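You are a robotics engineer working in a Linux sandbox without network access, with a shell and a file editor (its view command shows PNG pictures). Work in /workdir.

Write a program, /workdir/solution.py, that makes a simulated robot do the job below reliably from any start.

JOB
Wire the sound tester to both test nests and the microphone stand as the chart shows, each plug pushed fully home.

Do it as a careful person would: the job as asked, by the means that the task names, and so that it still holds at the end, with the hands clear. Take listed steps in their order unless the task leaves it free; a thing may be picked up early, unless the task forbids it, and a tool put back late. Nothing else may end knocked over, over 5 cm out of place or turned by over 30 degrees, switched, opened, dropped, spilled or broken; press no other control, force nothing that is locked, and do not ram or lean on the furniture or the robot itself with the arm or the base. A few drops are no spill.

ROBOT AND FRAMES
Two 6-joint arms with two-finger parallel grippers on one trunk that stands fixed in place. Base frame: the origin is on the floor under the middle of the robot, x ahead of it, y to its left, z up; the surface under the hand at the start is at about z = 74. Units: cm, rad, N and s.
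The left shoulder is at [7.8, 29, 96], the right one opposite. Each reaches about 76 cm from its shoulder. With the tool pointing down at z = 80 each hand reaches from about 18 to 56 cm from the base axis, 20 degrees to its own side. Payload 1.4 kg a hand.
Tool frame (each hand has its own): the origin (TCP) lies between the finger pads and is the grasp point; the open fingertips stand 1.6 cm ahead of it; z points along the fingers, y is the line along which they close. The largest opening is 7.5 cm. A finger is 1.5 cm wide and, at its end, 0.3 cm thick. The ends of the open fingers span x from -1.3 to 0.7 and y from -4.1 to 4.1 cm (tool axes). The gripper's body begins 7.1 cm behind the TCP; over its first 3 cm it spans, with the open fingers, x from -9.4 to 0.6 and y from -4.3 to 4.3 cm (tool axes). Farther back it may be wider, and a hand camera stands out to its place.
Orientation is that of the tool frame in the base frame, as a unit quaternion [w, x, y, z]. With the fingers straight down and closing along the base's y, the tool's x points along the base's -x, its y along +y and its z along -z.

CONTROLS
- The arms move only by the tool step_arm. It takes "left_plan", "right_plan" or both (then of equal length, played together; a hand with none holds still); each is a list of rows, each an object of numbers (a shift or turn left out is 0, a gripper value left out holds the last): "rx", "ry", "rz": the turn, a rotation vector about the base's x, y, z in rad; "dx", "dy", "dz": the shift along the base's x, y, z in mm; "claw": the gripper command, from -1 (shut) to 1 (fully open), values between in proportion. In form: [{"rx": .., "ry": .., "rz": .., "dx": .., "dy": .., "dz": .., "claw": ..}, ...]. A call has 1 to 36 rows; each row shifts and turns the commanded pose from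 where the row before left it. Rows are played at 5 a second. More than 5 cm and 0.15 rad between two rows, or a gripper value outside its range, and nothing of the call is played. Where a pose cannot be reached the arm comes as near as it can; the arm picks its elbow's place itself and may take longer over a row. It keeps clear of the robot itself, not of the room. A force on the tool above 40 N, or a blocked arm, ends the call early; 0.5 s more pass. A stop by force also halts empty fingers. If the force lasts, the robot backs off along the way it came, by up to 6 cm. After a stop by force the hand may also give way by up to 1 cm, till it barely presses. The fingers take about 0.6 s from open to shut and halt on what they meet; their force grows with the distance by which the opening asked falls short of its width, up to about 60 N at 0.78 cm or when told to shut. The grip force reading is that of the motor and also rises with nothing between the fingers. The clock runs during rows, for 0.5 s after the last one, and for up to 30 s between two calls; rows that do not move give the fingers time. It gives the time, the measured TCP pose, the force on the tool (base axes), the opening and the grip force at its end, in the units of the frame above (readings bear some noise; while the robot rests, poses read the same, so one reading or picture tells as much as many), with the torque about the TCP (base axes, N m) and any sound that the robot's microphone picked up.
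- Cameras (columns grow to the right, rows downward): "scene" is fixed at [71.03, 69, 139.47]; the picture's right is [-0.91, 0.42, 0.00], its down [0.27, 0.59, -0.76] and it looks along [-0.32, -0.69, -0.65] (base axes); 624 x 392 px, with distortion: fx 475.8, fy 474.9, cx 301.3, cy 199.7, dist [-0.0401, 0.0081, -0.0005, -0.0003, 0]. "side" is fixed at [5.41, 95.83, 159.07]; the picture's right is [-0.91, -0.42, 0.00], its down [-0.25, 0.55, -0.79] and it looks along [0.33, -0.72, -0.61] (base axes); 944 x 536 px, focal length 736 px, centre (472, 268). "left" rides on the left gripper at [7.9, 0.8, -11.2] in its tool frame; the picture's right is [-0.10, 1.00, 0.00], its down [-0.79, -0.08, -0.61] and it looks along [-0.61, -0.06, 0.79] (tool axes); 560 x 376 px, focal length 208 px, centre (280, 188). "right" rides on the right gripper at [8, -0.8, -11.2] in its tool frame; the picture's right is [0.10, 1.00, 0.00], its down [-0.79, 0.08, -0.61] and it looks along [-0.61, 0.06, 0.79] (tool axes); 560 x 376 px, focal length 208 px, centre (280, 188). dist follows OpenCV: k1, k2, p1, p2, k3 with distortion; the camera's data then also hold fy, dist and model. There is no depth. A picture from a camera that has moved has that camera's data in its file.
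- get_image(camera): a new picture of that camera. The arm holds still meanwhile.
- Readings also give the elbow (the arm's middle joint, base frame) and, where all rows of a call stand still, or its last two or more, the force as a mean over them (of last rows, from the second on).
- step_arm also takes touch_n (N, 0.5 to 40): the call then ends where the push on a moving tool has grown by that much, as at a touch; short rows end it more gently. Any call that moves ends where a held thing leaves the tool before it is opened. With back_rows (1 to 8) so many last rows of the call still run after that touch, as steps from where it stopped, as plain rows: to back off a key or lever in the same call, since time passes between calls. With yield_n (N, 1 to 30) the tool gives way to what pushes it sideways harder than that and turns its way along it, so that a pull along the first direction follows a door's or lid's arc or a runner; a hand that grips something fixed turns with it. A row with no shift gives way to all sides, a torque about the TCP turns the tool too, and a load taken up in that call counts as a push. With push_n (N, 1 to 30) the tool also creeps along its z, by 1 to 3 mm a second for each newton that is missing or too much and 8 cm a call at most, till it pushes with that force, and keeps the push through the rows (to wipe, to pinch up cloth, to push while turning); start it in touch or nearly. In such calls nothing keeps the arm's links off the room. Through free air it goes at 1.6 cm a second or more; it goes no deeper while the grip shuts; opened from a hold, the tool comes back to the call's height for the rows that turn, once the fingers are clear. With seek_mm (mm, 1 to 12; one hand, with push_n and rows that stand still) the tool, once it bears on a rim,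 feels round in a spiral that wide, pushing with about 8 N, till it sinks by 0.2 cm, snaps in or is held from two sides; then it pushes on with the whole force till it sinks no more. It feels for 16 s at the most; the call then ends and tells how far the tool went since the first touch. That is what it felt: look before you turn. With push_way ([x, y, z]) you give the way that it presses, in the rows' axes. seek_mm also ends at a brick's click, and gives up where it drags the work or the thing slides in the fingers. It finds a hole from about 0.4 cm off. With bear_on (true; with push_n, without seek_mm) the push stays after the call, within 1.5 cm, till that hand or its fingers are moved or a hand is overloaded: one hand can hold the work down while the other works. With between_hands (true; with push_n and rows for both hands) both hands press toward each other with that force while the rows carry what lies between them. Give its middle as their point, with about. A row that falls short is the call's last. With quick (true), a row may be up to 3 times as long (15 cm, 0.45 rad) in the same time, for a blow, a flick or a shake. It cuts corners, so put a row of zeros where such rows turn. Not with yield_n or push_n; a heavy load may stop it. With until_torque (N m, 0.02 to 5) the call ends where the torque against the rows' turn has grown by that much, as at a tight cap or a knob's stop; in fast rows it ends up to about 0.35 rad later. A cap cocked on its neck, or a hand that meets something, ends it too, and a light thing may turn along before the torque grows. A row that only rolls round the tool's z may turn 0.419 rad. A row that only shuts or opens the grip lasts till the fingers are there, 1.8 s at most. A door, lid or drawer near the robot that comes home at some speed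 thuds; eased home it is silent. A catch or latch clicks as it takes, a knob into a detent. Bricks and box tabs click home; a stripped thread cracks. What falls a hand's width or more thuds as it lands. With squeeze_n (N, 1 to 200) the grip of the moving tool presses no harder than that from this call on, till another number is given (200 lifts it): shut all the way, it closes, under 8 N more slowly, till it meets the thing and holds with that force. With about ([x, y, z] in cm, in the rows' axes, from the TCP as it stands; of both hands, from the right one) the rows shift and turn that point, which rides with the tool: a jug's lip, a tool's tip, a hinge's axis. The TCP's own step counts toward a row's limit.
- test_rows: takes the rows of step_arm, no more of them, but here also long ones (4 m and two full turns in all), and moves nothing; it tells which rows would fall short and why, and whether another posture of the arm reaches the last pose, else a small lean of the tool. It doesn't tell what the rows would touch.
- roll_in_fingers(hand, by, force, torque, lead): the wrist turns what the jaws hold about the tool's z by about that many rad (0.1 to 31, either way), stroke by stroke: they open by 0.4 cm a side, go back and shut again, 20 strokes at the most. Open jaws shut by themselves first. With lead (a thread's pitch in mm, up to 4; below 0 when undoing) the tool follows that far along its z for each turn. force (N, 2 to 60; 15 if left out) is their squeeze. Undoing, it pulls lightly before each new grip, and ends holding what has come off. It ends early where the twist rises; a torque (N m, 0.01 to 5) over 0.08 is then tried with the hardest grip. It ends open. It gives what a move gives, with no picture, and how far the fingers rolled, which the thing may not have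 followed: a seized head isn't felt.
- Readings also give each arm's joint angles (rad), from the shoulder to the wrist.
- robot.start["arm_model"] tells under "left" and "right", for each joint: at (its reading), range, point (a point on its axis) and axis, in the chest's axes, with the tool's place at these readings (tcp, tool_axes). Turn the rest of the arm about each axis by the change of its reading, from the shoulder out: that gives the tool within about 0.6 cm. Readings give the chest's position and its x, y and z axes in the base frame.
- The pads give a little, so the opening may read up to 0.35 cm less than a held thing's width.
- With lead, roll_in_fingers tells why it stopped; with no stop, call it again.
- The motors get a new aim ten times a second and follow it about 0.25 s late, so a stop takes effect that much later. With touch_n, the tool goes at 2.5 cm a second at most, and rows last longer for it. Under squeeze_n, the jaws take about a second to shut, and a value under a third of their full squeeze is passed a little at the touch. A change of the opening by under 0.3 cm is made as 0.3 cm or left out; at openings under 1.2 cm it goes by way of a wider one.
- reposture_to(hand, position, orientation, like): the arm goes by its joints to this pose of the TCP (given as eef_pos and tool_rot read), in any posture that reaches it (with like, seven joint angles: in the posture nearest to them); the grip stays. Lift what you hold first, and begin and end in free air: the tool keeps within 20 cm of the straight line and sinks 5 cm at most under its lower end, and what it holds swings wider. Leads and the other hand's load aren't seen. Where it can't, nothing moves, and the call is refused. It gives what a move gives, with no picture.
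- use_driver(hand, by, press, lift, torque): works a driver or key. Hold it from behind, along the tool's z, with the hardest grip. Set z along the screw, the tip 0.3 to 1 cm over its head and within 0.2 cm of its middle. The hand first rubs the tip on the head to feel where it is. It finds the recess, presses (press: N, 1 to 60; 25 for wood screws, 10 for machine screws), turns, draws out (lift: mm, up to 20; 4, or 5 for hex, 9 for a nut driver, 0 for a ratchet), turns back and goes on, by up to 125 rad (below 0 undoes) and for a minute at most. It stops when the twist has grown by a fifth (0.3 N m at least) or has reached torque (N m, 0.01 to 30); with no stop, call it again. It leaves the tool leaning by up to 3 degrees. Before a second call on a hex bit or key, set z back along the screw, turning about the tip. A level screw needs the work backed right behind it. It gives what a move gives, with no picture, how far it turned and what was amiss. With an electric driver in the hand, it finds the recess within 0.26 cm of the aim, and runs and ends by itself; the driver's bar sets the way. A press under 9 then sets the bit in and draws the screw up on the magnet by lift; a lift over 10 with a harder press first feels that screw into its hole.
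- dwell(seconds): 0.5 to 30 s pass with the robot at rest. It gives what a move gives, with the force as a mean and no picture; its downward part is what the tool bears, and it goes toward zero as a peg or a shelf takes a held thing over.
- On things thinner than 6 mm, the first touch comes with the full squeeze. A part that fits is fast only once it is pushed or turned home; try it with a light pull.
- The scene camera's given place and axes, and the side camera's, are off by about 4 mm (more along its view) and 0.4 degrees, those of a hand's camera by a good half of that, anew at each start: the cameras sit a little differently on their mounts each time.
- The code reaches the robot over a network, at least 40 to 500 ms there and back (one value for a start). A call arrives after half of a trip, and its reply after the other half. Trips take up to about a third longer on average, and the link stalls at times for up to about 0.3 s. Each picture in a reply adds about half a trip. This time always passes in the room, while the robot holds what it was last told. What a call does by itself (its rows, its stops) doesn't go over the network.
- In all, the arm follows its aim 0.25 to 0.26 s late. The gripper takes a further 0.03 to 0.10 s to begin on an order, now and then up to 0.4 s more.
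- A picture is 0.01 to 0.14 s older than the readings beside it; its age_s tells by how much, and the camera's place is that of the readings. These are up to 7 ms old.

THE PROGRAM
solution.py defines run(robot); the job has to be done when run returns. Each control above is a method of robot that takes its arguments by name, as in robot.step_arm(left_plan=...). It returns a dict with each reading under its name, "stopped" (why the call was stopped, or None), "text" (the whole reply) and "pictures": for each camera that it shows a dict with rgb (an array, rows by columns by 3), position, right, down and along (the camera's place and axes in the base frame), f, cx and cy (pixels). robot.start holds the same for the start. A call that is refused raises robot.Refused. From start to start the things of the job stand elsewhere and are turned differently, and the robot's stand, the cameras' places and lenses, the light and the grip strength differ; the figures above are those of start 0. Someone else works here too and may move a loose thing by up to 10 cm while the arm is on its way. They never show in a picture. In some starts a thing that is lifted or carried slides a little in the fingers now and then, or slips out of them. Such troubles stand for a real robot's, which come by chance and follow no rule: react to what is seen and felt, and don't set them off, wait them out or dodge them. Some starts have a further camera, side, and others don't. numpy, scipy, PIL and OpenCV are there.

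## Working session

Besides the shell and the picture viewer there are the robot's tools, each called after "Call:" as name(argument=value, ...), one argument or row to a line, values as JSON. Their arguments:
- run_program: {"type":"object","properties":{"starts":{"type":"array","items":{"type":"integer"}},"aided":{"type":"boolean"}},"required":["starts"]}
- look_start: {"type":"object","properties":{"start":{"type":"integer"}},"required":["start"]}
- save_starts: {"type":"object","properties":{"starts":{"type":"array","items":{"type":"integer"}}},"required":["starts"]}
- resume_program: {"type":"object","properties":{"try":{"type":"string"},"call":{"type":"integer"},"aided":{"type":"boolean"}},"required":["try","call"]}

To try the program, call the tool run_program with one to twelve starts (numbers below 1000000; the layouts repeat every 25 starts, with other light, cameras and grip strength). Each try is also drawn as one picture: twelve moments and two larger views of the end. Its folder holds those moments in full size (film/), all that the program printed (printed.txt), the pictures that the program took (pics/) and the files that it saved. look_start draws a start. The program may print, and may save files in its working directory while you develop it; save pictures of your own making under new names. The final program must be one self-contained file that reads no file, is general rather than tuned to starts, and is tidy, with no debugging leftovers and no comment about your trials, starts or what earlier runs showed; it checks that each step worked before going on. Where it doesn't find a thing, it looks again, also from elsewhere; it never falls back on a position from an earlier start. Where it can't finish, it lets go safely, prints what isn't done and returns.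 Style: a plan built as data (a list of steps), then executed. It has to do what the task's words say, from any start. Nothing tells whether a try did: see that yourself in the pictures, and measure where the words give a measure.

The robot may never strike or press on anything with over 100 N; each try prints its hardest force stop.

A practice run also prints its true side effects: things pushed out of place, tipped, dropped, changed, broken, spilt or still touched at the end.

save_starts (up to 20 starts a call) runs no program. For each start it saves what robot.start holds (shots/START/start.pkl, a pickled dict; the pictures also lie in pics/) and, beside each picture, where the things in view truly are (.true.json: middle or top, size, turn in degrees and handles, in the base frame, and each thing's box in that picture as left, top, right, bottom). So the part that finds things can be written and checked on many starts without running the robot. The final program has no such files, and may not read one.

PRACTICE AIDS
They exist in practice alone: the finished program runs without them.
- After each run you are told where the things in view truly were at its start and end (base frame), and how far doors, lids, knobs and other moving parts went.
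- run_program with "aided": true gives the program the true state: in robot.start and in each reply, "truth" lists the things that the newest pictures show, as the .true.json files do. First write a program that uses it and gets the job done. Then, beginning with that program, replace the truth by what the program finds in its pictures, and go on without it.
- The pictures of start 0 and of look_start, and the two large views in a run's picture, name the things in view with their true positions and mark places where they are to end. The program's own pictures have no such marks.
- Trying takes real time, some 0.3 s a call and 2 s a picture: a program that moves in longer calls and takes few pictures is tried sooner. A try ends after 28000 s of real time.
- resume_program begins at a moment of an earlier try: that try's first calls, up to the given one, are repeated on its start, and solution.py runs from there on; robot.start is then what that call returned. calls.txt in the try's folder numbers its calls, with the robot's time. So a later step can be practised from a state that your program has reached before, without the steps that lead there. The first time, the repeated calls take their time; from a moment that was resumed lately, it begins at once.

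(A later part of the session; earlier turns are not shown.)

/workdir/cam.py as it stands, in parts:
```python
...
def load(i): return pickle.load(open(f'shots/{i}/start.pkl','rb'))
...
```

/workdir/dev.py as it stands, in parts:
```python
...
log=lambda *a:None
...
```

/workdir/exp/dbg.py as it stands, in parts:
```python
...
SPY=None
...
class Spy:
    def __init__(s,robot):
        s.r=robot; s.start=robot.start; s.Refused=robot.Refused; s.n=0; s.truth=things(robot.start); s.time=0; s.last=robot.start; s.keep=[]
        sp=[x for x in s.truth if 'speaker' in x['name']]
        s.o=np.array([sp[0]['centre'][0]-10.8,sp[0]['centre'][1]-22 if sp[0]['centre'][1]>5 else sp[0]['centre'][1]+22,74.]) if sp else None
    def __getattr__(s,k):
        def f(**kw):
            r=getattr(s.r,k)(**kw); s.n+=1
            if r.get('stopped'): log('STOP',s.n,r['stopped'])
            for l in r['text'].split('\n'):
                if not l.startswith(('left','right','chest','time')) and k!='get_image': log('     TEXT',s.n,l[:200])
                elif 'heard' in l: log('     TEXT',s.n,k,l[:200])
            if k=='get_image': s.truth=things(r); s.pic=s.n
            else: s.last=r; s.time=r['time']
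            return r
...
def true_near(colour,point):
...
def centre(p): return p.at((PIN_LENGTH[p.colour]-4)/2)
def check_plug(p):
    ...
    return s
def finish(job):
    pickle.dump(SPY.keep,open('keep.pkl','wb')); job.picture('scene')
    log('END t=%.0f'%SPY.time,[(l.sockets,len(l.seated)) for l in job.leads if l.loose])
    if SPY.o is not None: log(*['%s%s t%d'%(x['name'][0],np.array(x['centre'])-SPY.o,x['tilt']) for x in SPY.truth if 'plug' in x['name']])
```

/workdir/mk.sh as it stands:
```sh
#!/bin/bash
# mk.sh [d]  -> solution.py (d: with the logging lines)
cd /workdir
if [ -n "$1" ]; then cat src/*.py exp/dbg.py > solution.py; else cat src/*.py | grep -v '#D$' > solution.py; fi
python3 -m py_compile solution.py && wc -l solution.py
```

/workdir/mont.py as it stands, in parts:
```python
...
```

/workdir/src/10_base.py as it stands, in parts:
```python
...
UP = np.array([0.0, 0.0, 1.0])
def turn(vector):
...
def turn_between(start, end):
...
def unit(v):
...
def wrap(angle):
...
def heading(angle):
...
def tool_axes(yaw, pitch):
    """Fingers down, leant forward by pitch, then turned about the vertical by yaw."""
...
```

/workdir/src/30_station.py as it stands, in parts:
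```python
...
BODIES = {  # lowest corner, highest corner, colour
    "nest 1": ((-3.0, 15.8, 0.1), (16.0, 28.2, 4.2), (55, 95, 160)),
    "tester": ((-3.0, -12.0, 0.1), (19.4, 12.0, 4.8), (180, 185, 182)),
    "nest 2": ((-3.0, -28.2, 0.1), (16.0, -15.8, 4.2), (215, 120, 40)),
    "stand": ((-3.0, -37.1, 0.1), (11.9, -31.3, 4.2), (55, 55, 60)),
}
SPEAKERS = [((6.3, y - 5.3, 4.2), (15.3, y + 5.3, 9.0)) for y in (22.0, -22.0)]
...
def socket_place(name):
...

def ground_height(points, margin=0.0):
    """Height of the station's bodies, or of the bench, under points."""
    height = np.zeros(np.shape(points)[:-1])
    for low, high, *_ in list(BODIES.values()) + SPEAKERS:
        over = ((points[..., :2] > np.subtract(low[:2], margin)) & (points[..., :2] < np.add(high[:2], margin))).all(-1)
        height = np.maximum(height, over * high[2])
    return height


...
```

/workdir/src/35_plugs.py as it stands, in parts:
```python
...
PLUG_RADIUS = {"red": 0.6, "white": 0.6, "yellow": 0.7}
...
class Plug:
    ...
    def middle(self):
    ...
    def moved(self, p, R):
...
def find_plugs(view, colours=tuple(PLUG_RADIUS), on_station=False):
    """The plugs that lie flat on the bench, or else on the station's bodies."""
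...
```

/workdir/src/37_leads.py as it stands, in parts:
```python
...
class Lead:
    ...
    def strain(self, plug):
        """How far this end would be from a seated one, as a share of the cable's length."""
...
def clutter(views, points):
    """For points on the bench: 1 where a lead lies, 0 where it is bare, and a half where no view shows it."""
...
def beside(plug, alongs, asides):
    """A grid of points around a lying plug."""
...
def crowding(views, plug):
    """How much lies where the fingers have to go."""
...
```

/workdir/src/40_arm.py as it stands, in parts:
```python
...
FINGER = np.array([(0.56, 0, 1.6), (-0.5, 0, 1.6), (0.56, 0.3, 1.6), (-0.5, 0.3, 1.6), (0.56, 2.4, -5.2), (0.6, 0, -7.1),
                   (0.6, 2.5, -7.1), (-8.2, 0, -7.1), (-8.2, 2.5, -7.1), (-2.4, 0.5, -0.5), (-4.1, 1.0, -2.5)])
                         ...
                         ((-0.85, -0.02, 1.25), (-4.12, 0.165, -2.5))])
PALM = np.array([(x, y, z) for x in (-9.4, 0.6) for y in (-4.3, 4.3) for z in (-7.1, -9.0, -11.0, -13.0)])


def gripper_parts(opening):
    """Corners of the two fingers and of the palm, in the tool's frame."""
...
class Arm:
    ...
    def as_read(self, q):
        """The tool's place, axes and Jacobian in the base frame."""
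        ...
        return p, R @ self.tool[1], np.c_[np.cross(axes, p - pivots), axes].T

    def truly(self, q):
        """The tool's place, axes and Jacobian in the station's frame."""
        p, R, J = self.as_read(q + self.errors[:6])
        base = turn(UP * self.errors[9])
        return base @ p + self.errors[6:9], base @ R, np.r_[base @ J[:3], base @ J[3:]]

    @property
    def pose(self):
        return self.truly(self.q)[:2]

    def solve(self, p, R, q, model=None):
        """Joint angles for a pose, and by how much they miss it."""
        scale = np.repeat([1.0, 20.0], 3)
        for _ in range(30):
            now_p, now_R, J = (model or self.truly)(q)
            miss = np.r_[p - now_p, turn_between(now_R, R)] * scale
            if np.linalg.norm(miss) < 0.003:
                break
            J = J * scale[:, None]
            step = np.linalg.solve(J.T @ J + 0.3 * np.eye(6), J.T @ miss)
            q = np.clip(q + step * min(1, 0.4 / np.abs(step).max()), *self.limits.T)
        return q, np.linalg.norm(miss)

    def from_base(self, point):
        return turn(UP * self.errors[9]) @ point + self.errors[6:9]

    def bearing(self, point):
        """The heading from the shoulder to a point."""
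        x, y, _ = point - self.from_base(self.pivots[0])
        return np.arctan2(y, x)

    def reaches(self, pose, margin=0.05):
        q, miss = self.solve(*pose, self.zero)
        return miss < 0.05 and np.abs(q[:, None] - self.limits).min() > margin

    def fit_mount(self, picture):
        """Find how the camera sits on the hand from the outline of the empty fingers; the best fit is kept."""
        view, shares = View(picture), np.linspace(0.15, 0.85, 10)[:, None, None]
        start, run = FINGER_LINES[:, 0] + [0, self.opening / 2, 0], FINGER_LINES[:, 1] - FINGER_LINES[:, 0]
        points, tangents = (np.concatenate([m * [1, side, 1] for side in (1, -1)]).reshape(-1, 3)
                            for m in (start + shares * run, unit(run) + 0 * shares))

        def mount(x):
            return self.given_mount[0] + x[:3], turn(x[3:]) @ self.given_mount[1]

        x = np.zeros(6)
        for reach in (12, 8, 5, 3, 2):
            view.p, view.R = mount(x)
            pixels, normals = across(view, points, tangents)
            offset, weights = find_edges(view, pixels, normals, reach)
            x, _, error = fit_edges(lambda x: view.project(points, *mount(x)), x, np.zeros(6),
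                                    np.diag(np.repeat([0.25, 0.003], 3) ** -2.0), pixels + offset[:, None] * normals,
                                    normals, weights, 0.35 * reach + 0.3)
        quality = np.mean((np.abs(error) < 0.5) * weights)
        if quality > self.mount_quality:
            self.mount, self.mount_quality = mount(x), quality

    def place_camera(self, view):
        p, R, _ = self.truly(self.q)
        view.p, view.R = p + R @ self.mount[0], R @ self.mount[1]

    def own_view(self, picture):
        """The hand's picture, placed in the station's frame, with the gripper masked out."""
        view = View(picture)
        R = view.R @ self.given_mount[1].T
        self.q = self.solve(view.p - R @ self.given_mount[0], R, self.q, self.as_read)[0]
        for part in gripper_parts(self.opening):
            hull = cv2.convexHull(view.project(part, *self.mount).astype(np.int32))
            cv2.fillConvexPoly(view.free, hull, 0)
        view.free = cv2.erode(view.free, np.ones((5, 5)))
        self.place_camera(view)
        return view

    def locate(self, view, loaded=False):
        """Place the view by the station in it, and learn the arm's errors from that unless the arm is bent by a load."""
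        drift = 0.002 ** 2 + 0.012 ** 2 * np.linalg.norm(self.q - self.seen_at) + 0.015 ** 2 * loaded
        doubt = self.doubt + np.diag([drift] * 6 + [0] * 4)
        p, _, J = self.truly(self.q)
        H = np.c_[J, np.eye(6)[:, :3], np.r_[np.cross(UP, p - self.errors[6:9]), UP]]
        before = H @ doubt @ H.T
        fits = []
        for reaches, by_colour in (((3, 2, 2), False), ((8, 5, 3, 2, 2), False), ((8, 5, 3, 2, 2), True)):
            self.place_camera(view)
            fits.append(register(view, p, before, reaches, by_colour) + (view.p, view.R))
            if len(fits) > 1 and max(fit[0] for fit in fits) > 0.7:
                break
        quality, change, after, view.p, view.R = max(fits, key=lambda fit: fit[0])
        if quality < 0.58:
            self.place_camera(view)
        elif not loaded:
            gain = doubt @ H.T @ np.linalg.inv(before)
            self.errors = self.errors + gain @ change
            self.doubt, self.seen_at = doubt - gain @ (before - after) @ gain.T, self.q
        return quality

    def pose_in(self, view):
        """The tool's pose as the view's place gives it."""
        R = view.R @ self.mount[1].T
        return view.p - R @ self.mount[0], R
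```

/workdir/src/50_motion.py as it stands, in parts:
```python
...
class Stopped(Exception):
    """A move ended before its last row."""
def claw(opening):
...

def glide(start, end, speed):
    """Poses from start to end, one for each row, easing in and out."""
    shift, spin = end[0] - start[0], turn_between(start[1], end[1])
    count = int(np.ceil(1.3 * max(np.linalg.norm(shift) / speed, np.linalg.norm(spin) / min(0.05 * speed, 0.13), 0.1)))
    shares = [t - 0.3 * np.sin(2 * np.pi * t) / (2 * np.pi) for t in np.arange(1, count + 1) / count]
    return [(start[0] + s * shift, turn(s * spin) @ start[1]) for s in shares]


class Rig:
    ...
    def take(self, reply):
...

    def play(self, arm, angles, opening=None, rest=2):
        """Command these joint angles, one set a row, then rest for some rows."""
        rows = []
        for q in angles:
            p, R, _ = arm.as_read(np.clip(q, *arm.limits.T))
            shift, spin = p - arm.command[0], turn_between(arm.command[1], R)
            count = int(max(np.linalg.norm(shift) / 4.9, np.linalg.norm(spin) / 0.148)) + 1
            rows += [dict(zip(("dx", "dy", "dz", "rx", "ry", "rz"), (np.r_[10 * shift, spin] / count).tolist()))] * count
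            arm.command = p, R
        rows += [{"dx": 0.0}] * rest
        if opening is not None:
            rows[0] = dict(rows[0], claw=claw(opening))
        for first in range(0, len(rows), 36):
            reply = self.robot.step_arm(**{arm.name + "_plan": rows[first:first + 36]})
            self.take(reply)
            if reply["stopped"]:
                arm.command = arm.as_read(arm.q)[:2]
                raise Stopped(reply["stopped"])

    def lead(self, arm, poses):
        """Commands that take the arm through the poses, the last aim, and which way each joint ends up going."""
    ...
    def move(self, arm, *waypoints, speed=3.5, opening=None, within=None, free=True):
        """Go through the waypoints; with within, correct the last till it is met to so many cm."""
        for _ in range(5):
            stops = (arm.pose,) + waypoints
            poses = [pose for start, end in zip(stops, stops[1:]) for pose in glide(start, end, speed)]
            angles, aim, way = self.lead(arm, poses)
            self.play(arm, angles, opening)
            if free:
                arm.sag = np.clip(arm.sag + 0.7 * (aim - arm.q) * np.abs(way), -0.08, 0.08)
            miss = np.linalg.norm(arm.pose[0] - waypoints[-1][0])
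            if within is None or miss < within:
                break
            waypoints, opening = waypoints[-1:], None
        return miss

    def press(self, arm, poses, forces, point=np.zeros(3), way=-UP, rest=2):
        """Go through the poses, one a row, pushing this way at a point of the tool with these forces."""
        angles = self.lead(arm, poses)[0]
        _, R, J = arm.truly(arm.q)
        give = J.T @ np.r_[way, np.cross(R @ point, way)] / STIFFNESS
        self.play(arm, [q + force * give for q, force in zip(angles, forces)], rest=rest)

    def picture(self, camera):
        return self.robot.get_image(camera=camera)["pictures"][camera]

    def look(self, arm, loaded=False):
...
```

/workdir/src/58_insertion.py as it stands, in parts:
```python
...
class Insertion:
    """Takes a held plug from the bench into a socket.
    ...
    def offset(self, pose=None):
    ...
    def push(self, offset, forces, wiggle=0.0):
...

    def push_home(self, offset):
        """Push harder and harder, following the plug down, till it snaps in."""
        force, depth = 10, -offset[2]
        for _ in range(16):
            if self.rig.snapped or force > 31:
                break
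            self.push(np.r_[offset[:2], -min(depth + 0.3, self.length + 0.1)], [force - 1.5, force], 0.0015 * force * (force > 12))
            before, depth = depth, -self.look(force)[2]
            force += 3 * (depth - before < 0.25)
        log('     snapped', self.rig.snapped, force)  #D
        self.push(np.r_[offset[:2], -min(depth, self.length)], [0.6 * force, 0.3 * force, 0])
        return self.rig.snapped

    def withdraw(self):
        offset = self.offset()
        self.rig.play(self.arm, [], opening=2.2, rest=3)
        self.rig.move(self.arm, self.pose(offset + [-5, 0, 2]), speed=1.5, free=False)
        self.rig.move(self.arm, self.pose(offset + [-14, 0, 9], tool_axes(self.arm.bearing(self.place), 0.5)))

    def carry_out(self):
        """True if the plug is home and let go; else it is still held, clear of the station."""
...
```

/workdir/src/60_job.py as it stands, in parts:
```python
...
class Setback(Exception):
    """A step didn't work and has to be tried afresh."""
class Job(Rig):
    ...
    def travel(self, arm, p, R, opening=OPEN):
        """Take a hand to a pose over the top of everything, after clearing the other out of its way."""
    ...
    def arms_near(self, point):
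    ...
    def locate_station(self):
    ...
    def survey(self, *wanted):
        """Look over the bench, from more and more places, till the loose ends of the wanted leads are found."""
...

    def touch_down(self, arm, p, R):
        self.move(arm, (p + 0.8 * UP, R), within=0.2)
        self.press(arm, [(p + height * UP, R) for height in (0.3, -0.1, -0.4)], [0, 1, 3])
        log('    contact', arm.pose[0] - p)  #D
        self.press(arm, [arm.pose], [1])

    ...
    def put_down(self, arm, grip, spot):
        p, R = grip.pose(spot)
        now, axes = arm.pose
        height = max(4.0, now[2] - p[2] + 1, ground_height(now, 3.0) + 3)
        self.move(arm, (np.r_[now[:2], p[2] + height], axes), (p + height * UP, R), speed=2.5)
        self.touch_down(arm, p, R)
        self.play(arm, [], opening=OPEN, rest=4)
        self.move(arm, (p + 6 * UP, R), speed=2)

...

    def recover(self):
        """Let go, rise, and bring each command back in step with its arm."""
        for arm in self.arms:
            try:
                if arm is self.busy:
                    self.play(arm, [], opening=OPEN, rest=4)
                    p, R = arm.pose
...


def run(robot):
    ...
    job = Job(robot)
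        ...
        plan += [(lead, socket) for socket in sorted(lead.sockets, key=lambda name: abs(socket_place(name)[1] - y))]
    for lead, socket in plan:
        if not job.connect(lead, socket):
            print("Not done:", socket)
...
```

View /workdir/tmp/m.png

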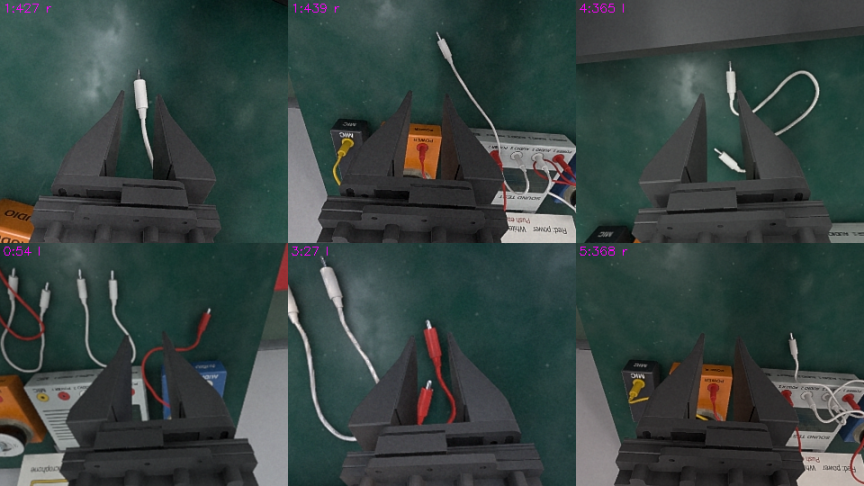

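```bash
cd /workdir && cp -r src src_011 && python3 - <<'E'
import re
def sub(f,a,b,n=1):
    s=open(f).read(); assert a in s,(f,a); open(f,'w').write(s.replace(a,b,n))
# station: seated plugs as obstacles
sub('src/30_station.py','''def ground_height(points, margin=0.0):
    """Height of the station's bodies, or of the bench, under points."""
    height = np.zeros(np.shape(points)[:-1])
    for low, high, *_ in list(BODIES.values()) + SPEAKERS:
''','''def ground_height(points, margin=0.0, seated=()):
    """Height of what stands under points: the bench, the station's bodies, or the plugs in the seated sockets."""
    height = np.zeros(np.shape(points)[:-1])
    plugs = [(socket_place(name) - [0.7, 1.5, 0], socket_place(name) + [0.7, 1.5, 5.0]) for name in seated]
    for low, high, *_ in list(BODIES.values()) + SPEAKERS + plugs:
''')
# arm
sub('src/40_arm.py','''PALM = np.array([(x, y, z) for x in (-9.4, 0.6) for y in (-4.3, 4.3) for z in (-7.1, -9.0, -11.0, -13.0)])
''','''PALM = np.array(list(itertools.product(np.linspace(-9.4, 0.6, 4), (-4.3, 0, 4.3), (-7.1, -9.0, -11.0, -13.0))))
WRIST = np.array([-4.4, 0, -16.65])
''')
sub('src/40_arm.py','''    def reaches(self, pose, margin=0.05):
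        q, miss = self.solve(*pose, self.zero)
        return miss < 0.05 and np.abs(q[:, None] - self.limits).min() > margin
''','''    def reaches(self, pose, margin=0.05):
        """Whether a pose lies within the joints' ranges, and not too far across in front of the trunk."""
        q, miss = self.solve(*pose, self.zero)
        across = -self.side * wrap(self.bearing(pose[0] + pose[1] @ WRIST) - self.errors[9])
        return miss < 0.05 and np.abs(q[:, None] - self.limits).min() > margin and across < 1.05 - margin

    def bulk(self, p, R, opening):
        """Points on the gripper, and on the wrist's motor, which stands out in the arm's plane."""
        wrist = p + R @ WRIST
        aside = heading(self.bearing(wrist) + np.pi / 2)
        axis = unit(np.cross(R[:, 2], aside))
        motor = [wrist + s * axis + 3 * turn(axis * k * np.pi / 4) @ aside for s in (4, 7, 10) for k in range(8)]
        return np.r_[p + np.concatenate(gripper_parts(opening)) @ R.T, motor]
''')
# motion
sub('src/50_motion.py','''def glide(start, end, speed):
    """Poses from start to end, one for each row, easing in and out."""
    shift, spin = end[0] - start[0], turn_between(start[1], end[1])
    count = int(np.ceil(1.3 * max(np.linalg.norm(shift) / speed, np.linalg.norm(spin) / min(0.05 * speed, 0.13), 0.1)))
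    shares = [t - 0.3 * np.sin(2 * np.pi * t) / (2 * np.pi) for t in np.arange(1, count + 1) / count]
    return [(start[0] + s * shift, turn(s * spin) @ start[1]) for s in shares]
''','''def glide(arm, start, end, speed):
    """Poses from start to end, one for each row, easing in and out. Wide turns go the way that the joints can."""
    shift, spin = end[0] - start[0], turn_between(start[1], end[1])
    first, last = (arm.solve(*pose, arm.zero)[0] for pose in (start, end))
    wide = np.linalg.norm(spin) > 1.2
    angle = max(np.linalg.norm(spin), wide * np.abs(last - first).max())
    count = int(np.ceil(1.3 * max(np.linalg.norm(shift) / speed, angle / min(0.05 * speed, 0.13), 0.1)))
    shares = [t - 0.3 * np.sin(2 * np.pi * t) / (2 * np.pi) for t in np.arange(1, count + 1) / count]
    return [(start[0] + s * shift, arm.truly(first + s * (last - first))[1] if wide else turn(s * spin) @ start[1])
            for s in shares]
''')
sub('src/50_motion.py','glide(start, end, speed)]','glide(arm, start, end, speed)]')
sub('src/50_motion.py','''    def play(self, arm, angles, opening=None, rest=2):
        """Command these joint angles, one set a row, then rest for some rows."""
''','''    def send(self, arm, rows, **options):
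        for first in range(0, len(rows), 36):
            reply = self.robot.step_arm(**{arm.name + "_plan": rows[first:first + 36]}, **options)
            self.take(reply)
            if reply["stopped"]:
                arm.command = arm.as_read(arm.q)[:2]
                raise Stopped(reply["stopped"])

    def grip(self, arm, *openings, squeeze=200):
        self.send(arm, [{"claw": claw(opening)} for opening in openings] + [{"dx": 0.0}] * 3, squeeze_n=squeeze)

    def play(self, arm, angles, opening=None):
        """Command these joint angles, one set a row, then let the arm settle."""
''')
sub('src/50_motion.py','''        rows += [{"dx": 0.0}] * rest
        if opening is not None:
            rows[0] = dict(rows[0], claw=claw(opening))
        for first in range(0, len(rows), 36):
            reply = self.robot.step_arm(**{arm.name + "_plan": rows[first:first + 36]})
            self.take(reply)
            if reply["stopped"]:
                arm.command = arm.as_read(arm.q)[:2]
                raise Stopped(reply["stopped"])
''','''        if opening is not None:
            rows[0] = dict(rows[0], claw=claw(opening))
        self.send(arm, rows + [{"dx": 0.0}] * 2)
''')
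sub('src/50_motion.py',', way=-UP, rest=2):',', way=-UP):')
sub('src/50_motion.py','in zip(angles, forces)], rest=rest)','in zip(angles, forces)])')
sub('src/50_motion.py','''        return self.robot.get_image(camera=camera)["pictures"][camera]
''','''        reply = self.robot.get_image(camera=camera)
        self.snapped |= "heard: snap" in reply["text"]
        return reply["pictures"][camera]
''')
E
cat > src/55_grips.py <<'E'


# ---------------------------------------------------------------- grips

OPEN = 2.6  # cm between the fingers on their way to a plug


@dataclass(frozen=True)
class Grip:
    """A way to take a lying plug from above."""
    pitch: float
    pin_ahead: bool = False

    def pose(self, plug):
        """The tool's pose with the fingertips on the ground on both sides of the plug."""
        x, y, _ = plug.way if self.pin_ahead else -plug.way
        R = tool_axes(np.arctan2(y, x), self.pitch)
        p = plug.middle - 1.1 * R[:, 2]
        p[2] = plug.middle[2] - PLUG_RADIUS[plug.colour] - (FINGER[:2] @ R[2]).min() + 0.1
        return p, R

    def fits(self, arm, plug, seated, margin=0.05):
        """Whether the arm can take a plug so, clear of the station and of the plugs in the seated sockets."""
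        p, R = self.pose(plug)
        bulk = arm.bulk(p, R, OPEN)
        ground = ground_height(bulk, 0.6 + 5 * margin, seated)
        return ((bulk[:, 2] > ground + 0.5)[ground > plug.middle[2]].all()
                and arm.reaches((p, R), margin) and arm.reaches((p + 6 * UP, R), 0.01))


PLUGGING_GRIP = Grip(np.radians(-32))  # with the plug upright, the hand and its camera then clear the bench
CARRYING_GRIPS = [Grip(pitch, pin_ahead) for pin_ahead in (False, True) for pitch in (0.0, 0.3, -0.3, 0.6)]


def plugging_axes(arm, socket):
    return tool_axes(arm.bearing(socket_place(socket)), PLUGGING_GRIP.pitch + np.pi / 2)


def free_spots(views, lead, plug, yaws):
    """Poses on the bench to which a plug can be taken, the best first."""
    spots, costs = [], []
    for x, y, yaw in itertools.product(np.arange(-29, -10, 1.5), np.arange(-38, 31, 2.0), yaws):
        spot = Plug(plug.colour, np.array([x, y, PLUG_RADIUS[plug.colour]]), -heading(yaw), plug.score)
        if abs(y - plug.nose[1]) < 30 and lead.strain(spot) < 0.92:
            spots.append(spot)
            costs.append(0.1 * np.linalg.norm(spot.nose - plug.nose) + 0.05 * abs(y - lead.place[1]) + 0.5 * abs(yaw)
                         + 0.5 * np.linalg.norm(spot.way - plug.way) + 15 * max(lead.strain(spot) - 0.75, 0))
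    areas = np.array([beside(spot, np.arange(-4, 2, 0.4), np.arange(-2.4, 2.5, 0.4)) for spot in spots])
    return [spots[i] for i in np.argsort(costs + 40 * clutter(views, areas).mean(1))]
E
python3 - <<'E'
def sub(f,a,b,n=1):
    s=open(f).read(); assert a in s,(f,a); open(f,'w').write(s.replace(a,b,n))
f='/workdir/src/58_insertion.py'
s=open(f).read()
a=s.index('    def push_home'); b=s.index('    def withdraw')
s=s[:a]+'''    def push_home(self, offset):
        """Push harder and harder, following the plug down, till it snaps in; then press it once more."""
        force, snapped = 9, False
        for _ in range(20):
            snapped, height = self.rig.snapped, self.offset()[2]
            self.push(np.r_[offset[:2], height - 0.15], [force - 1.5, force], 0.0015 * force * (force > 12 and not snapped))
            log('      push %d' % force, self.offset(), (self.axes @ SPY.last[self.arm.name + '_force']).round())  #D
            if snapped or force > 29:
                break
            force += 3 * (height - self.offset()[2] < 0.3 and not self.rig.snapped)
        log('     snapped', self.rig.snapped, force)  #D
        self.push(np.r_[offset[:2], self.offset()[2] + 0.01 * force], [0.6 * force, 0.3 * force, 0])

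'''+s[b:]
s=s.replace("self.rig.play(self.arm, [], opening=2.2, rest=3)","self.rig.grip(self.arm, 2.2)")
open(f,'w').write(s)
f='/workdir/src/60_job.py'
s=open(f).read()
a=s.index('    def touch_down'); b=s.index('    def recover')
s=s[:a]+'''    @property
    def seated(self):
        return [socket for lead in self.leads for socket in lead.seated]

    def touch_down(self, arm, p, R):
        """Set the fingertips on the ground."""
        self.move(arm, (p + 1.2 * UP, R), speed=2, within=0.2)
        self.press(arm, [(p + height * UP, R) for height in (0.7, 0.3, 0.0, -0.25)], [0, 0, 1, 3])
        log('    contact', arm.pose[0] - p, SPY.last[arm.name + '_force'])  #D
        self.press(arm, [arm.pose], [1])
        return np.linalg.norm(arm.pose[0] - p) < 0.65

    def pick(self, arm, grip, lead, end):
        """Take an end of a lead from where it lies."""
        plug = lead.loose[end]
        p, R = grip.pose(plug)
        self.travel(arm, p + 5 * UP, R)
        view = self.look(arm)
        seen = find_plugs(view, [plug.colour], plug.middle[2] > 2)
        seen = min(seen, key=lambda new: np.linalg.norm(new.middle - plug.middle), default=None)
        if not seen or np.linalg.norm(seen.middle - plug.middle) > 3 or seen.way @ plug.way < 0.6:
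            raise Setback("the plug isn't where it was")
        plug = lead.loose[end] = seen
        log('    above q%.2f' % view.quality, check_plug(plug), 'crowd %.2f' % crowding([view], plug))  #D
        if not grip.fits(arm, plug, self.seated, 0.01):
            raise Setback("the plug has moved out of reach")
        self.busy = arm
        if not self.touch_down(arm, *grip.pose(plug)):
            raise Setback("the fingers can't get down to the plug")
        self.grip(arm, 0)
        log('    shut %.2f' % arm.opening)  #D
        if arm.opening < 2 * PLUG_RADIUS[plug.colour] - 0.4:
            raise Setback("the fingers missed the plug")

    def carry(self, arm, grip, spot):
        """Lift a held plug and hold it just over a spot."""
        p, R = grip.pose(spot)
        now, axes = arm.pose
        height = max(3.0, now[2] - p[2] + 1, ground_height(now, 3.0) + 3)
        self.move(arm, (np.r_[now[:2], p[2] + height], axes), (p + height * UP, R), (p + 1.2 * UP, R), speed=2)

    def put_down(self, arm, grip, spot):
        self.carry(arm, grip, spot)
        p, R = grip.pose(spot)
        self.press(arm, [(p + height * UP, R) for height in (0.7, 0.3)], [0, 0])
        self.grip(arm, OPEN)
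        self.move(arm, (p + 6 * UP, R), speed=2, free=False)

    def roll_over(self, arm, grip, spot):
        """Rest a plug on the bench in a light hold, and tilt the hand about it into the plugging grip."""
        self.carry(arm, grip, spot)
        stage(self, arm, spot, 'carried')  #D
        self.grip(arm, 0, squeeze=variant()['squeeze'])
        self.touch_down(arm, *grip.pose(spot))
        stage(self, arm, spot, 'down')  #D
        pitches = np.arange(PLUGGING_GRIP.pitch, grip.pitch, 0.06)[::-1]
        poses = [Grip(pitch).pose(spot) for pitch in pitches]
        self.press(arm, [(p - 0.15 * UP, R) for p, R in poses], [3] * len(poses))
        stage(self, arm, spot, 'rolled')  #D
        self.press(arm, [arm.pose], [1])
        self.grip(arm, 2 * PLUG_RADIUS[spot.colour] + 0.4, 0)
        stage(self, arm, spot, 'regrip')  #D

    def arms_for(self, socket):
        place = socket_place(socket)
        near, far = self.arms_near(place)
        able = abs(wrap(far.bearing(place) - far.errors[9])) < 0.68 and far.reaches((place + 4 * UP, plugging_axes(far, socket)))
        return [near, far] if able else [near]

    def find_spot(self, lead, plug, arms, carrier, grip, yaws=(-0.5, -0.25, 0, 0.25, 0.5)):
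        """A free spot to which the carrier can take a plug, and at which one of the arms has the plugging grip."""
        spots = [spot for spot in free_spots(self.views, lead, plug, yaws) if np.linalg.norm(spot.nose - plug.nose) > 2]
        return next((spot for spot in spots[:600] if any(PLUGGING_GRIP.fits(arm, spot, self.seated, 0.15) for arm in arms)
                     and grip.fits(carrier, spot, self.seated)), None)

    def fetch(self, lead, end, arms):
        """Get a plug into the plugging grip of one of the arms, and give that arm; or else lay it nearer to them."""
        plug = lead.loose[end]
        if not lead.seated and crowding(self.views, plug) < 0.1:
            for arm in arms:
                if PLUGGING_GRIP.fits(arm, plug, self.seated, 0.08):
                    self.pick(arm, PLUGGING_GRIP, lead, end)
                    return arm
        for arm, grip in itertools.product(arms + [arm for arm in self.arms if arm not in arms], CARRYING_GRIPS):
            if not grip.fits(arm, plug, self.seated, 0.12):
                continue
            keeps = arm in arms and not grip.pin_ahead
            spot = self.find_spot(lead, plug, [arm] if keeps else arms, arm, grip, *[variant(1)['yaws']] * keeps)
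            if spot:
                log('   roll' if keeps else '   relocate', variant(), arm.name, grip.pitch, grip.pin_ahead, check_plug(plug), '->', spot.nose, spot.way)  #D
                self.pick(arm, grip, lead, end)
                (self.roll_over if keeps else self.put_down)(arm, grip, spot)
                lead.loose[end] = spot
                return arm if keeps else None
        raise Setback("no hand can get at the plug")

    def connect(self, lead, socket):
        """Bring a loose end of the lead home in the socket."""
        arms, place = self.arms_for(socket), socket_place(socket)
        for _ in range(6):
            log('== %s t=%.0f' % (socket, SPY.time))  #D
            self.busy = None
            try:
                self.survey(lead)
                ends = [end for end, plug in enumerate(lead.loose) if plug and plug.score > 0]
                if not ends:
                    raise Setback("no loose end is in sight")
                ends.sort(key=lambda end: lead.loose[end].middle[1] * np.sign(lead.place[1] - place[1]))
                ready = [end for end in ends if crowding(self.views, lead.loose[end]) < 0.1
                         and any(PLUGGING_GRIP.fits(arm, lead.loose[end], self.seated, 0.08) for arm in arms)]
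                end = ready[0] if ready else min(ends, key=lambda end: round(crowding(self.views, lead.loose[end]), 1))
                log('   ends', ends, 'ready', ready, 'crowd', np.array([crowding(self.views, lead.loose[e]) for e in ends]))  #D
                arm = self.fetch(lead, end, arms)
                if not arm:
                    continue
                p, R = PLUGGING_GRIP.pose(lead.loose[end])
                if Insertion(self, arm, lead.loose[end].moved(-R.T @ p, R.T), socket).carry_out():
                    lead.seated.append(socket)
                    del lead.loose[end]
                    return True
                self.put_down(arm, PLUGGING_GRIP, self.find_spot(lead, lead.loose[end], arms, arm, PLUGGING_GRIP) or lead.loose[end])
            except (Setback, Stopped) as trouble:
                print(f"{socket}: {trouble}")
                log('   SETBACK', trouble)  #D
                self.recover()
        return False

'''+s[b:]
s=s.replace("self.play(arm, [], opening=OPEN, rest=4)","self.grip(arm, OPEN)")
s=s.replace("    for lead, socket in plan:\n","    for lead, socket in plan[:6]:\n")
open(f,'w').write(s)
f='/workdir/exp/dbg.py'
sub(f,"s.last=robot.start; s.keep=[]","s.last=robot.start; s.keep=[]; s.calls=[]")
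sub(f,"            if r.get('stopped'): log('STOP',s.n,r['stopped'])\n","""            if r.get('stopped'): log('STOP',s.n,r['stopped'][:110])
            s.calls.append((s.n,k,kw,{a:b for a,b in r.items() if a not in ('pictures','truth','text')}))
            if s.n%20==0: pickle.dump(s.calls,open('calls.pkl','wb'))
""")
sub(f,"                if not l.startswith(('left'","                if 'stops so far' in l: continue\n                if not l.startswith(('left'")
sub(f,"def finish(job):\n","""VAR=[0]
def variant(step=0):
    VAR[0]+=step; k=VAR[0]+int(abs(SPY.start['left_eef_pos'][0])*100)
    return dict(squeeze=(2,4,8)[k%3],yaws=((-0.5,-0.25,0,0.25,0.5),(-1.5,-1.1,1.1,1.5))[k%2])
def stage(job,arm,spot,name):
    v=job.look(arm,loaded=True); t=true_near(spot.colour,centre(spot))
    if t:
        d=t['c']-centre(spot); yaw=np.degrees(np.arctan2(-spot.way[1],-spot.way[0]))
        log('     %s #%d along %.2f aside %.2f up %.2f yaw %d tilt %d op %.2f f %.1f'%(name,SPY.pic,d@spot.way,d@np.cross(UP,spot.way),d[2],(yaw-t['yaw'])%180-90,t['tilt'],arm.opening,SPY.last[arm.name+'_finger_force']),'hand',arm.pose[0]-PLUGGING_GRIP.pose(spot)[0] if name[0]=='r' else '')
def finish(job):
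    pickle.dump(SPY.calls,open('calls.pkl','wb'))
""")
E
cd /workdir && ./mk.sh d && cat dev.py | head -30
```

```text
1369 solution.py
import glob, pickle, json, numpy as np
np.set_printoptions(precision=2,suppress=True,linewidth=220)
log=lambda *a:None
for _f in sorted(glob.glob('/workdir/src/*.py')): exec(compile(open(_f).read(),_f,'exec'))
from mont import mont
from cam import load, truth
def origin(i):
    t=[x for x in truth(i) if 'speaker' in x['name']][0]['centre']
    return np.array([t[0]-10.8,t[1]-22 if t[1]>5 else t[1]+22,74.])
def draw(view,s=2,extra=None):
    im=cv2.resize(view.rgb[...,::-1].astype(np.uint8),None,fx=s,fy=s,interpolation=cv2.INTER_CUBIC)
    im[cv2.resize(view.free,None,fx=s,fy=s)<.5]//=2
    e=visible_edges(view)
    for P,col in (((e[0] if e else None),(255,0,255)),(extra,(0,255,0))):
        if P is not None:
            for u in view.project(P): cv2.circle(im,tuple(np.round(((u+.5)*s-.5)*8).astype(int).tolist()),7,col,-1,cv2.LINE_AA,3)
    return im
```

```bash
cd /workdir && cat > a18.py <<'E'
from dev import *
import time
class R: Refused=Exception
r=R(); r.start=load(3); job=Job(r); job.locate_station()
lead=job.leads[0]; lead.seated=['nest 1 POWER']; arm=job.arms[0]
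p=Plug('red',np.array([-14,20,.6]),-heading(.1),1)
print([(g.pitch,g.pin_ahead,bool(g.fits(arm,p,job.seated,.12))) for g in CARRYING_GRIPS])
for yaws in ((-0.5,-0.25,0,0.25,0.5),(-1.5,-1.1,1.1,1.5)):
    t=time.time(); print(job.find_spot(lead,p,[arm],arm,Grip(0.),yaws),time.time()-t)
for x in range(-28,-17): print(x,[int(PLUGGING_GRIP.fits(arm,Plug('red',np.array([x,y,.6]),-heading(0),1),job.seated,.01)) for y in range(0,32,2)])
t=time.time(); print(len(glide(arm,(np.array([-20,0,14.]),tool_axes(-2.3,0)),(np.array([-24,30,24.]),tool_axes(1.3,0)),3.5)),time.time()-t)
E
python3 a18.py
```

```text
[(0.0, False, True), (0.3, False, True), (-0.3, False, False), (0.6, False, True), (0.0, True, False), (0.3, True, False), (-0.3, True, False), (0.6, True, False)]
Plug(colour='red', nose=array([-21.5,  20. ,   0.6]), way=array([-0.88, -0.48, -0.  ]), score=1) 0.1305708885192871
Plug(colour='red', nose=array([-21.5,  20. ,   0.6]), way=array([-0.45, -0.89, -0.  ]), score=1) 0.08475923538208008
-28 [1, 1, 1, 1, 1, 1, 1, 1, 1, 1, 1, 1, 1, 1, 1, 1]
-27 [1, 1, 1, 1, 1, 1, 1, 1, 1, 1, 1, 1, 1, 1, 1, 1]
-26 [1, 1, 1, 1, 1, 1, 1, 1, 1, 1, 1, 1, 1, 1, 1, 1]
-25 [1, 1, 1, 1, 1, 1, 1, 1, 1, 0, 1, 1, 1, 1, 1, 1]
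-24 [0, 1, 1, 1, 1, 1, 1, 1, 1, 0, 0, 1, 0, 1, 1, 1]
-23 [0, 0, 1, 1, 1, 1, 1, 1, 1, 0, 0, 0, 0, 1, 1, 1]
-22 [0, 0, 0, 0, 1, 1, 1, 1, 1, 0, 0, 0, 0, 1, 1, 1]
-21 [0, 0, 0, 0, 0, 1, 1, 1, 1, 0, 0, 0, 0, 1, 1, 1]
-20 [0, 0, 0, 0, 0, 0, 1, 1, 1, 0, 0, 0, 0, 1, 1, 1]
-19 [0, 0, 0, 0, 0, 0, 0, 0, 1, 0, 0, 0, 0, 1, 1, 1]
-18 [0, 0, 0, 0, 0, 0, 0, 0, 0, 0, 0, 0, 0, 0, 0, 0]
27 0.00645899772644043
```

Call:
run_program(
  starts=[2,3,4,7,8,9],
  aided=true,
)

```text
start 2: the program ran to its end; ended at 577 s after 326 calls; force stops 1, the hardest at 40 N; side effects: none; picture: runs/012_start2/film.png
truly, at the start (base frame, cm): red lead middle [40.2, 43.0, 74.3]; red plug middle [29.1, 41.4, 74.6], turned -68.0 degrees; red plug middle [31.0, 36.6, 74.6], turned -68.0 degrees; white lead middle [36.4, 23.3, 74.3]; white plug middle [25.5, 24.1, 74.6], turned -81.0 degrees; white plug middle [26.3, 19.0, 74.6], turned -81.0 degrees; white lead middle [41.0, 8.3, 74.3]; white plug middle [30.9, 13.5, 74.6], turned -104.0 degrees; white plug middle [29.6, 8.5, 74.6], turned -104.0 degrees; red lead middle [36.0, -3.4, 74.3]; red plug middle [26.5, 1.7, 74.6], turned -104.0 degrees; red plug middle [25.3, -3.3, 74.6], turned -104.0 degrees; yellow lead middle [47.6, -12.0, 74.3]; yellow plug middle [41.1, -10.5, 74.7], turned -105.0 degrees; yellow plug middle [39.7, -15.5, 74.7], turned -105.0 degrees; test speaker middle [63.8, -6.0, 80.6], turned -90.0 degrees
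truly, at the end (base frame, cm): red lead middle [59.3, 30.0, 83.3]; red plug middle [53.0, 35.4, 79.7], turned -84.0 degrees; red plug middle [53.1, 25.0, 80.3], turned -34.0 degrees; white lead middle [36.4, 23.3, 74.3]; white plug middle [25.5, 24.1, 74.6], turned -81.0 degrees; white plug middle [26.3, 19.0, 74.6], turned -81.0 degrees; white lead middle [41.0, 8.3, 74.3]; white plug middle [30.9, 13.5, 74.6], turned -104.0 degrees; white plug middle [29.6, 8.5, 74.6], turned -104.0 degrees; red lead middle [57.7, 4.8, 87.8]; red plug middle [53.0, 11.5, 80.3], turned -152.0 degrees; red plug middle [53.0, -3.4, 79.7], turned -59.0 degrees; yellow lead middle [50.3, -5.6, 86.5]; yellow plug middle [53.0, 7.0, 79.3], turned -55.0 degrees; yellow plug middle [53.0, -18.2, 78.7], turned -79.0 degrees; test speaker middle [63.8, 38.0, 80.6], turned -90.0 degrees
stopped in row 4 (left hand): the force on the tool passed its limit at 40 N (the readings are from after the stop); the commanded pose is now the measured one

start 3: the program ran to its end; ended at 446 s after 280 calls; force stops 0; side effects: none; picture: runs/012_start3/film.png
truly, at the start (base frame, cm): red lead middle [48.3, 20.1, 75.8]; red plug middle [40.5, 24.8, 74.6], turned -81.0 degrees; red plug middle [41.4, 19.7, 74.6], turned -81.0 degrees; white lead middle [37.1, 10.7, 74.3]; white plug middle [26.1, 11.0, 74.6], turned -78.0 degrees; white plug middle [27.2, 6.0, 74.6], turned -78.0 degrees; white lead middle [42.9, -6.0, 74.3]; white plug middle [34.1, 1.2, 74.6], turned -116.0 degrees; white plug middle [31.8, -3.5, 74.6], turned -116.0 degrees; red lead middle [45.7, -16.7, 74.5]; red plug middle [38.1, -10.7, 74.6], turned -112.0 degrees; red plug middle [36.1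, -15.5, 74.6], turned -112.0 degrees; yellow lead middle [44.8, -33.5, 74.3]; yellow plug middle [35.3, -35.0, 74.7], turned -96.0 degrees; yellow plug middle [34.7, -40.1, 74.7], turned -96.0 degrees; test speaker middle [63.8, -21.0, 80.6], turned -90.0 degrees
truly, at the end (base frame, cm): red lead middle [51.4, 12.4, 87.5]; red plug middle [53.0, 20.4, 79.7], turned -74.0 degrees; red plug middle [53.0, 10.0, 80.3], turned -87.0 degrees; white lead middle [37.1, 10.7, 74.3]; white plug middle [26.1, 11.0, 74.6], turned -78.0 degrees; white plug middle [27.2, 6.0, 74.6], turned -78.0 degrees; white lead middle [42.9, -6.2, 74.3]; white plug middle [34.1, 1.2, 74.6], turned -116.0 degrees; white plug middle [32.0, -3.7, 74.6], turned -120.0 degrees; red lead middle [54.2, -8.7, 88.7]; red plug middle [53.0, -3.5, 80.3], turned -87.0 degrees; red plug middle [53.0, -18.4, 79.7], turned -87.0 degrees; yellow lead middle [53.5, -21.0, 86.0]; yellow plug middle [53.0, -33.2, 78.7], turned -84.0 degrees; yellow plug middle [53.0, -8.0, 79.3], turned -23.0 degrees

start 4: the program ran to its end; ended at 412 s after 268 calls; force stops 0; side effects: none; picture: runs/012_start4/film.png
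truly, at the start (base frame, cm): red lead middle [34.8, 27.1, 74.3]; red plug middle [23.7, 27.7, 74.6], turned -80.0 degrees; red plug middle [24.6, 22.6, 74.6], turned -80.0 degrees; white lead middle [37.3, 3.5, 74.3]; white plug middle [27.1, 7.5, 74.6], turned -98.0 degrees; white plug middle [26.4, 2.3, 74.6], turned -98.0 degrees; white lead middle [40.4, -2.4, 74.5]; white plug middle [35.3, -4.0, 74.6], turned -125.0 degrees; white plug middle [32.4, -8.2, 74.6], turned -124.0 degrees; red lead middle [33.5, -8.8, 74.5]; red plug middle [22.7, -7.0, 74.6], turned -79.0 degrees; red plug middle [23.6, -12.1, 74.6], turned -79.0 degrees; yellow lead middle [35.8, -20.6, 74.3]; yellow plug middle [24.1, -24.4, 74.7], turned -60.0 degrees; yellow plug middle [26.7, -28.9, 74.7], turned -60.0 degrees; test speaker middle [58.8, 23.0, 80.6], turned -90.0 degrees
truly, at the end (base frame, cm): red lead middle [53.0, 15.3, 81.7]; red plug middle [48.0, 20.4, 79.7], turned -103.0 degrees; red plug middle [48.0, 10.0, 80.3], turned -50.0 degrees; white lead middle [37.3, 3.5, 74.3]; white plug middle [27.1, 7.5, 74.6], turned -98.0 degrees; white plug middle [26.4, 2.3, 74.6], turned -98.0 degrees; white lead middle [40.4, -2.4, 74.5]; white plug middle [35.3, -4.0, 74.6], turned -125.0 degrees; white plug middle [32.4, -8.2, 74.6], turned -124.0 degrees; red lead middle [53.8, -11.5, 83.6]; red plug middle [48.0, -3.5, 80.3], turned -53.0 degrees; red plug middle [48.0, -18.4, 79.7], turned -34.0 degrees; yellow lead middle [52.9, -20.4, 85.4]; yellow plug middle [48.0, -8.0, 79.3], turned -104.0 degrees; yellow plug middle [48.0, -33.2, 78.7], turned -93.0 degrees; test speaker middle [58.8, 23.0, 80.6], turned -90.0 degrees
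tester POWER 2: the fingers can't get down to the plug
tester POWER 2: the fingers can't get down to the plug

start 7: the program ran to its end; ended at 1206 s after 659 calls; force stops 3, the hardest at 43 N; side effects: none; picture: runs/012_start7/film.png
truly, at the start (base frame, cm): red lead middle [41.3, 29.2, 74.3]; red plug middle [34.4, 36.9, 74.6], turned -81.0 degrees; red plug middle [35.2, 31.8, 74.6], turned -81.0 degrees; white lead middle [33.0, 13.9, 74.3]; white plug middle [22.8, 18.0, 74.6], turned -98.0 degrees; white plug middle [22.1, 12.9, 74.6], turned -98.0 degrees; white lead middle [34.4, 2.3, 74.3]; white plug middle [23.0, 2.7, 74.6], turned -79.0 degrees; white plug middle [24.0, -2.4, 74.6], turned -79.0 degrees; red lead middle [41.4, -9.1, 74.2]; red plug middle [34.3, -5.2, 74.6], turned -109.0 degrees; red plug middle [32.6, -10.1, 74.6], turned -109.0 degrees; yellow lead middle [42.1, -20.8, 75.4]; yellow plug middle [33.2, -18.8, 74.7], turned -69.0 degrees; yellow plug middle [35.1, -23.6, 74.7], turned -69.0 degrees; test speaker middle [58.8, 28.0, 80.6], turned -90.0 degrees
truly, at the end (base frame, cm): red lead middle [48.3, 15.3, 83.3]; red plug middle [48.0, 25.4, 79.7], turned -90.0 degrees; red plug middle [48.1, 15.0, 80.3], turned -110.0 degrees; white lead middle [33.0, 13.9, 74.3]; white plug middle [22.8, 18.0, 74.6], turned -98.0 degrees; white plug middle [22.1, 12.9, 74.6], turned -98.0 degrees; white lead middle [34.4, 2.3, 74.3]; white plug middle [23.0, 2.7, 74.6], turned -79.0 degrees; white plug middle [24.0, -2.4, 74.6], turned -79.0 degrees; red lead middle [49.4, -2.9, 87.4]; red plug middle [48.0, 1.5, 80.3], turned -113.0 degrees; red plug middle [48.0, -13.4, 79.7], turned -72.0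 degrees; yellow lead middle [41.0, -22.4, 78.6]; yellow plug middle [26.0, -25.0, 75.6], turned 65.0 degrees; yellow plug middle [48.0, -28.2, 78.7], turned -85.0 degrees; test speaker middle [58.8, 28.0, 80.6], turned -90.0 degrees
stopped in row 11 (right hand): the arm was blocked; the commanded pose is now the measured one
stopped in row 7 (right hand): the force on the tool passed its limit at 42 N (the readings are from after the stop); the commanded pose is now the measured one
stopped in row 4 (right hand): the force on the tool passed its limit at 43 N (the readings are from after the stop); the commanded pose is now the measured one
stopped in row 5 (right hand): the force on the tool passed its limit at 42 N (the readings are from after the stop); the commanded pose is now the measured one
Not done: tester MIC

start 8: the program ran to its end; ended at 400 s after 265 calls; force stops 0; side effects: none; picture: runs/012_start8/film.png
truly, at the start (base frame, cm): red lead middle [47.3, 18.1, 76.1]; red plug middle [41.0, 26.4, 74.6], turned -128.0 degrees; red plug middle [37.9, 22.4, 74.6], turned -128.0 degrees; white lead middle [37.9, 11.6, 74.3]; white plug middle [27.0, 11.7, 74.6], turned -77.0 degrees; white plug middle [28.2, 6.7, 74.6], turned -77.0 degrees; white lead middle [45.2, -3.9, 74.2]; white plug middle [35.3, -2.2, 74.6], turned -88.0 degrees; white plug middle [35.5, -7.4, 74.6], turned -88.0 degrees; red lead middle [42.3, -16.3, 74.3]; red plug middle [32.3, -12.3, 74.6], turned -98.0 degrees; red plug middle [31.6, -17.4, 74.6], turned -98.0 degrees; yellow lead middle [44.4, -29.1, 74.3]; yellow plug middle [34.1, -33.4, 74.7], turned -69.0 degrees; yellow plug middle [35.9, -38.2, 74.7], turned -69.0 degrees; test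 speaker middle [63.8, 23.0, 80.6], turned -90.0 degrees
truly, at the end (base frame, cm): red lead middle [51.7, 13.6, 90.2]; red plug middle [53.0, 20.4, 79.7], turned -128.0 degrees; red plug middle [53.0, 10.0, 80.3], turned -105.0 degrees; white lead middle [37.9, 11.6, 74.3]; white plug middle [27.0, 11.7, 74.6], turned -77.0 degrees; white plug middle [28.2, 6.7, 74.6], turned -77.0 degrees; white lead middle [45.2, -3.9, 74.2]; white plug middle [35.3, -2.2, 74.6], turned -88.0 degrees; white plug middle [35.5, -7.4, 74.6], turned -88.0 degrees; red lead middle [58.4, -9.7, 86.4]; red plug middle [53.1, -3.5, 80.3], turned -70.0 degrees; red plug middle [53.0, -18.4, 79.7], turned -78.0 degrees; yellow lead middle [57.5, -20.5, 84.8]; yellow plug middle [53.0, -8.0, 79.3], turned -122.0 degrees; yellow plug middle [53.0, -33.2, 78.7], turned -103.0 degrees; test speaker middle [63.8, 23.0, 80.6], turned -90.0 degrees

start 9: the program ran to its end; ended at 431 s after 283 calls; force stops 0; side effects: none; picture: runs/012_start9/film.png
truly, at the start (base frame, cm): red lead middle [40.1, 19.7, 74.2]; red plug middle [30.5, 23.9, 74.6], turned -86.0 degrees; red plug middle [30.9, 18.7, 74.6], turned -86.0 degrees; white lead middle [40.3, 7.2, 75.5]; white plug middle [30.1, 8.6, 74.6], turned -78.0 degrees; white plug middle [31.5, 3.2, 74.6], turned -78.0 degrees; white lead middle [31.9, 4.4, 74.3]; white plug middle [20.5, 3.7, 74.6], turned -73.0 degrees; white plug middle [22.0, -1.3, 74.6], turned -73.0 degrees; red lead middle [34.5, -12.9, 74.3]; red plug middle [24.4, -9.4, 74.6], turned -95.0 degrees; red plug middle [23.9, -14.5, 74.6], turned -95.0 degrees; yellow lead middle [38.4, -31.5, 74.3]; yellow plug middle [28.6,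 -29.3, 74.7], turned -114.0 degrees; yellow plug middle [26.5, -34.0, 74.7], turned -114.0 degrees; test speaker middle [58.8, -21.0, 80.6], turned -90.0 degrees
truly, at the end (base frame, cm): red lead middle [45.7, 12.3, 88.4]; red plug middle [48.0, 20.3, 79.8], turned -94.0 degrees; red plug middle [48.1, 10.0, 80.4], turned -109.0 degrees; white lead middle [40.3, 7.2, 75.5]; white plug middle [30.1, 8.6, 74.6], turned -79.0 degrees; white plug middle [31.5, 3.2, 74.6], turned -78.0 degrees; white lead middle [31.9, 4.4, 74.3]; white plug middle [20.5, 3.7, 74.6], turned -73.0 degrees; white plug middle [22.0, -1.3, 74.6], turned -73.0 degrees; red lead middle [51.7, -9.7, 88.7]; red plug middle [48.0, -3.5, 80.3], turned -73.0 degrees; red plug middle [48.0, -18.4, 79.7], turned -74.0 degrees; yellow lead middle [49.0, -19.7, 81.6]; yellow plug middle [48.0, -8.0, 79.3], turned -73.0 degrees; yellow plug middle [48.0, -33.2, 78.7], turned -92.0 degrees; test speaker middle [58.8, 23.0, 80.6], turned -90.0 degrees
nest 2 POWER: the fingers can't get down to the plug
```

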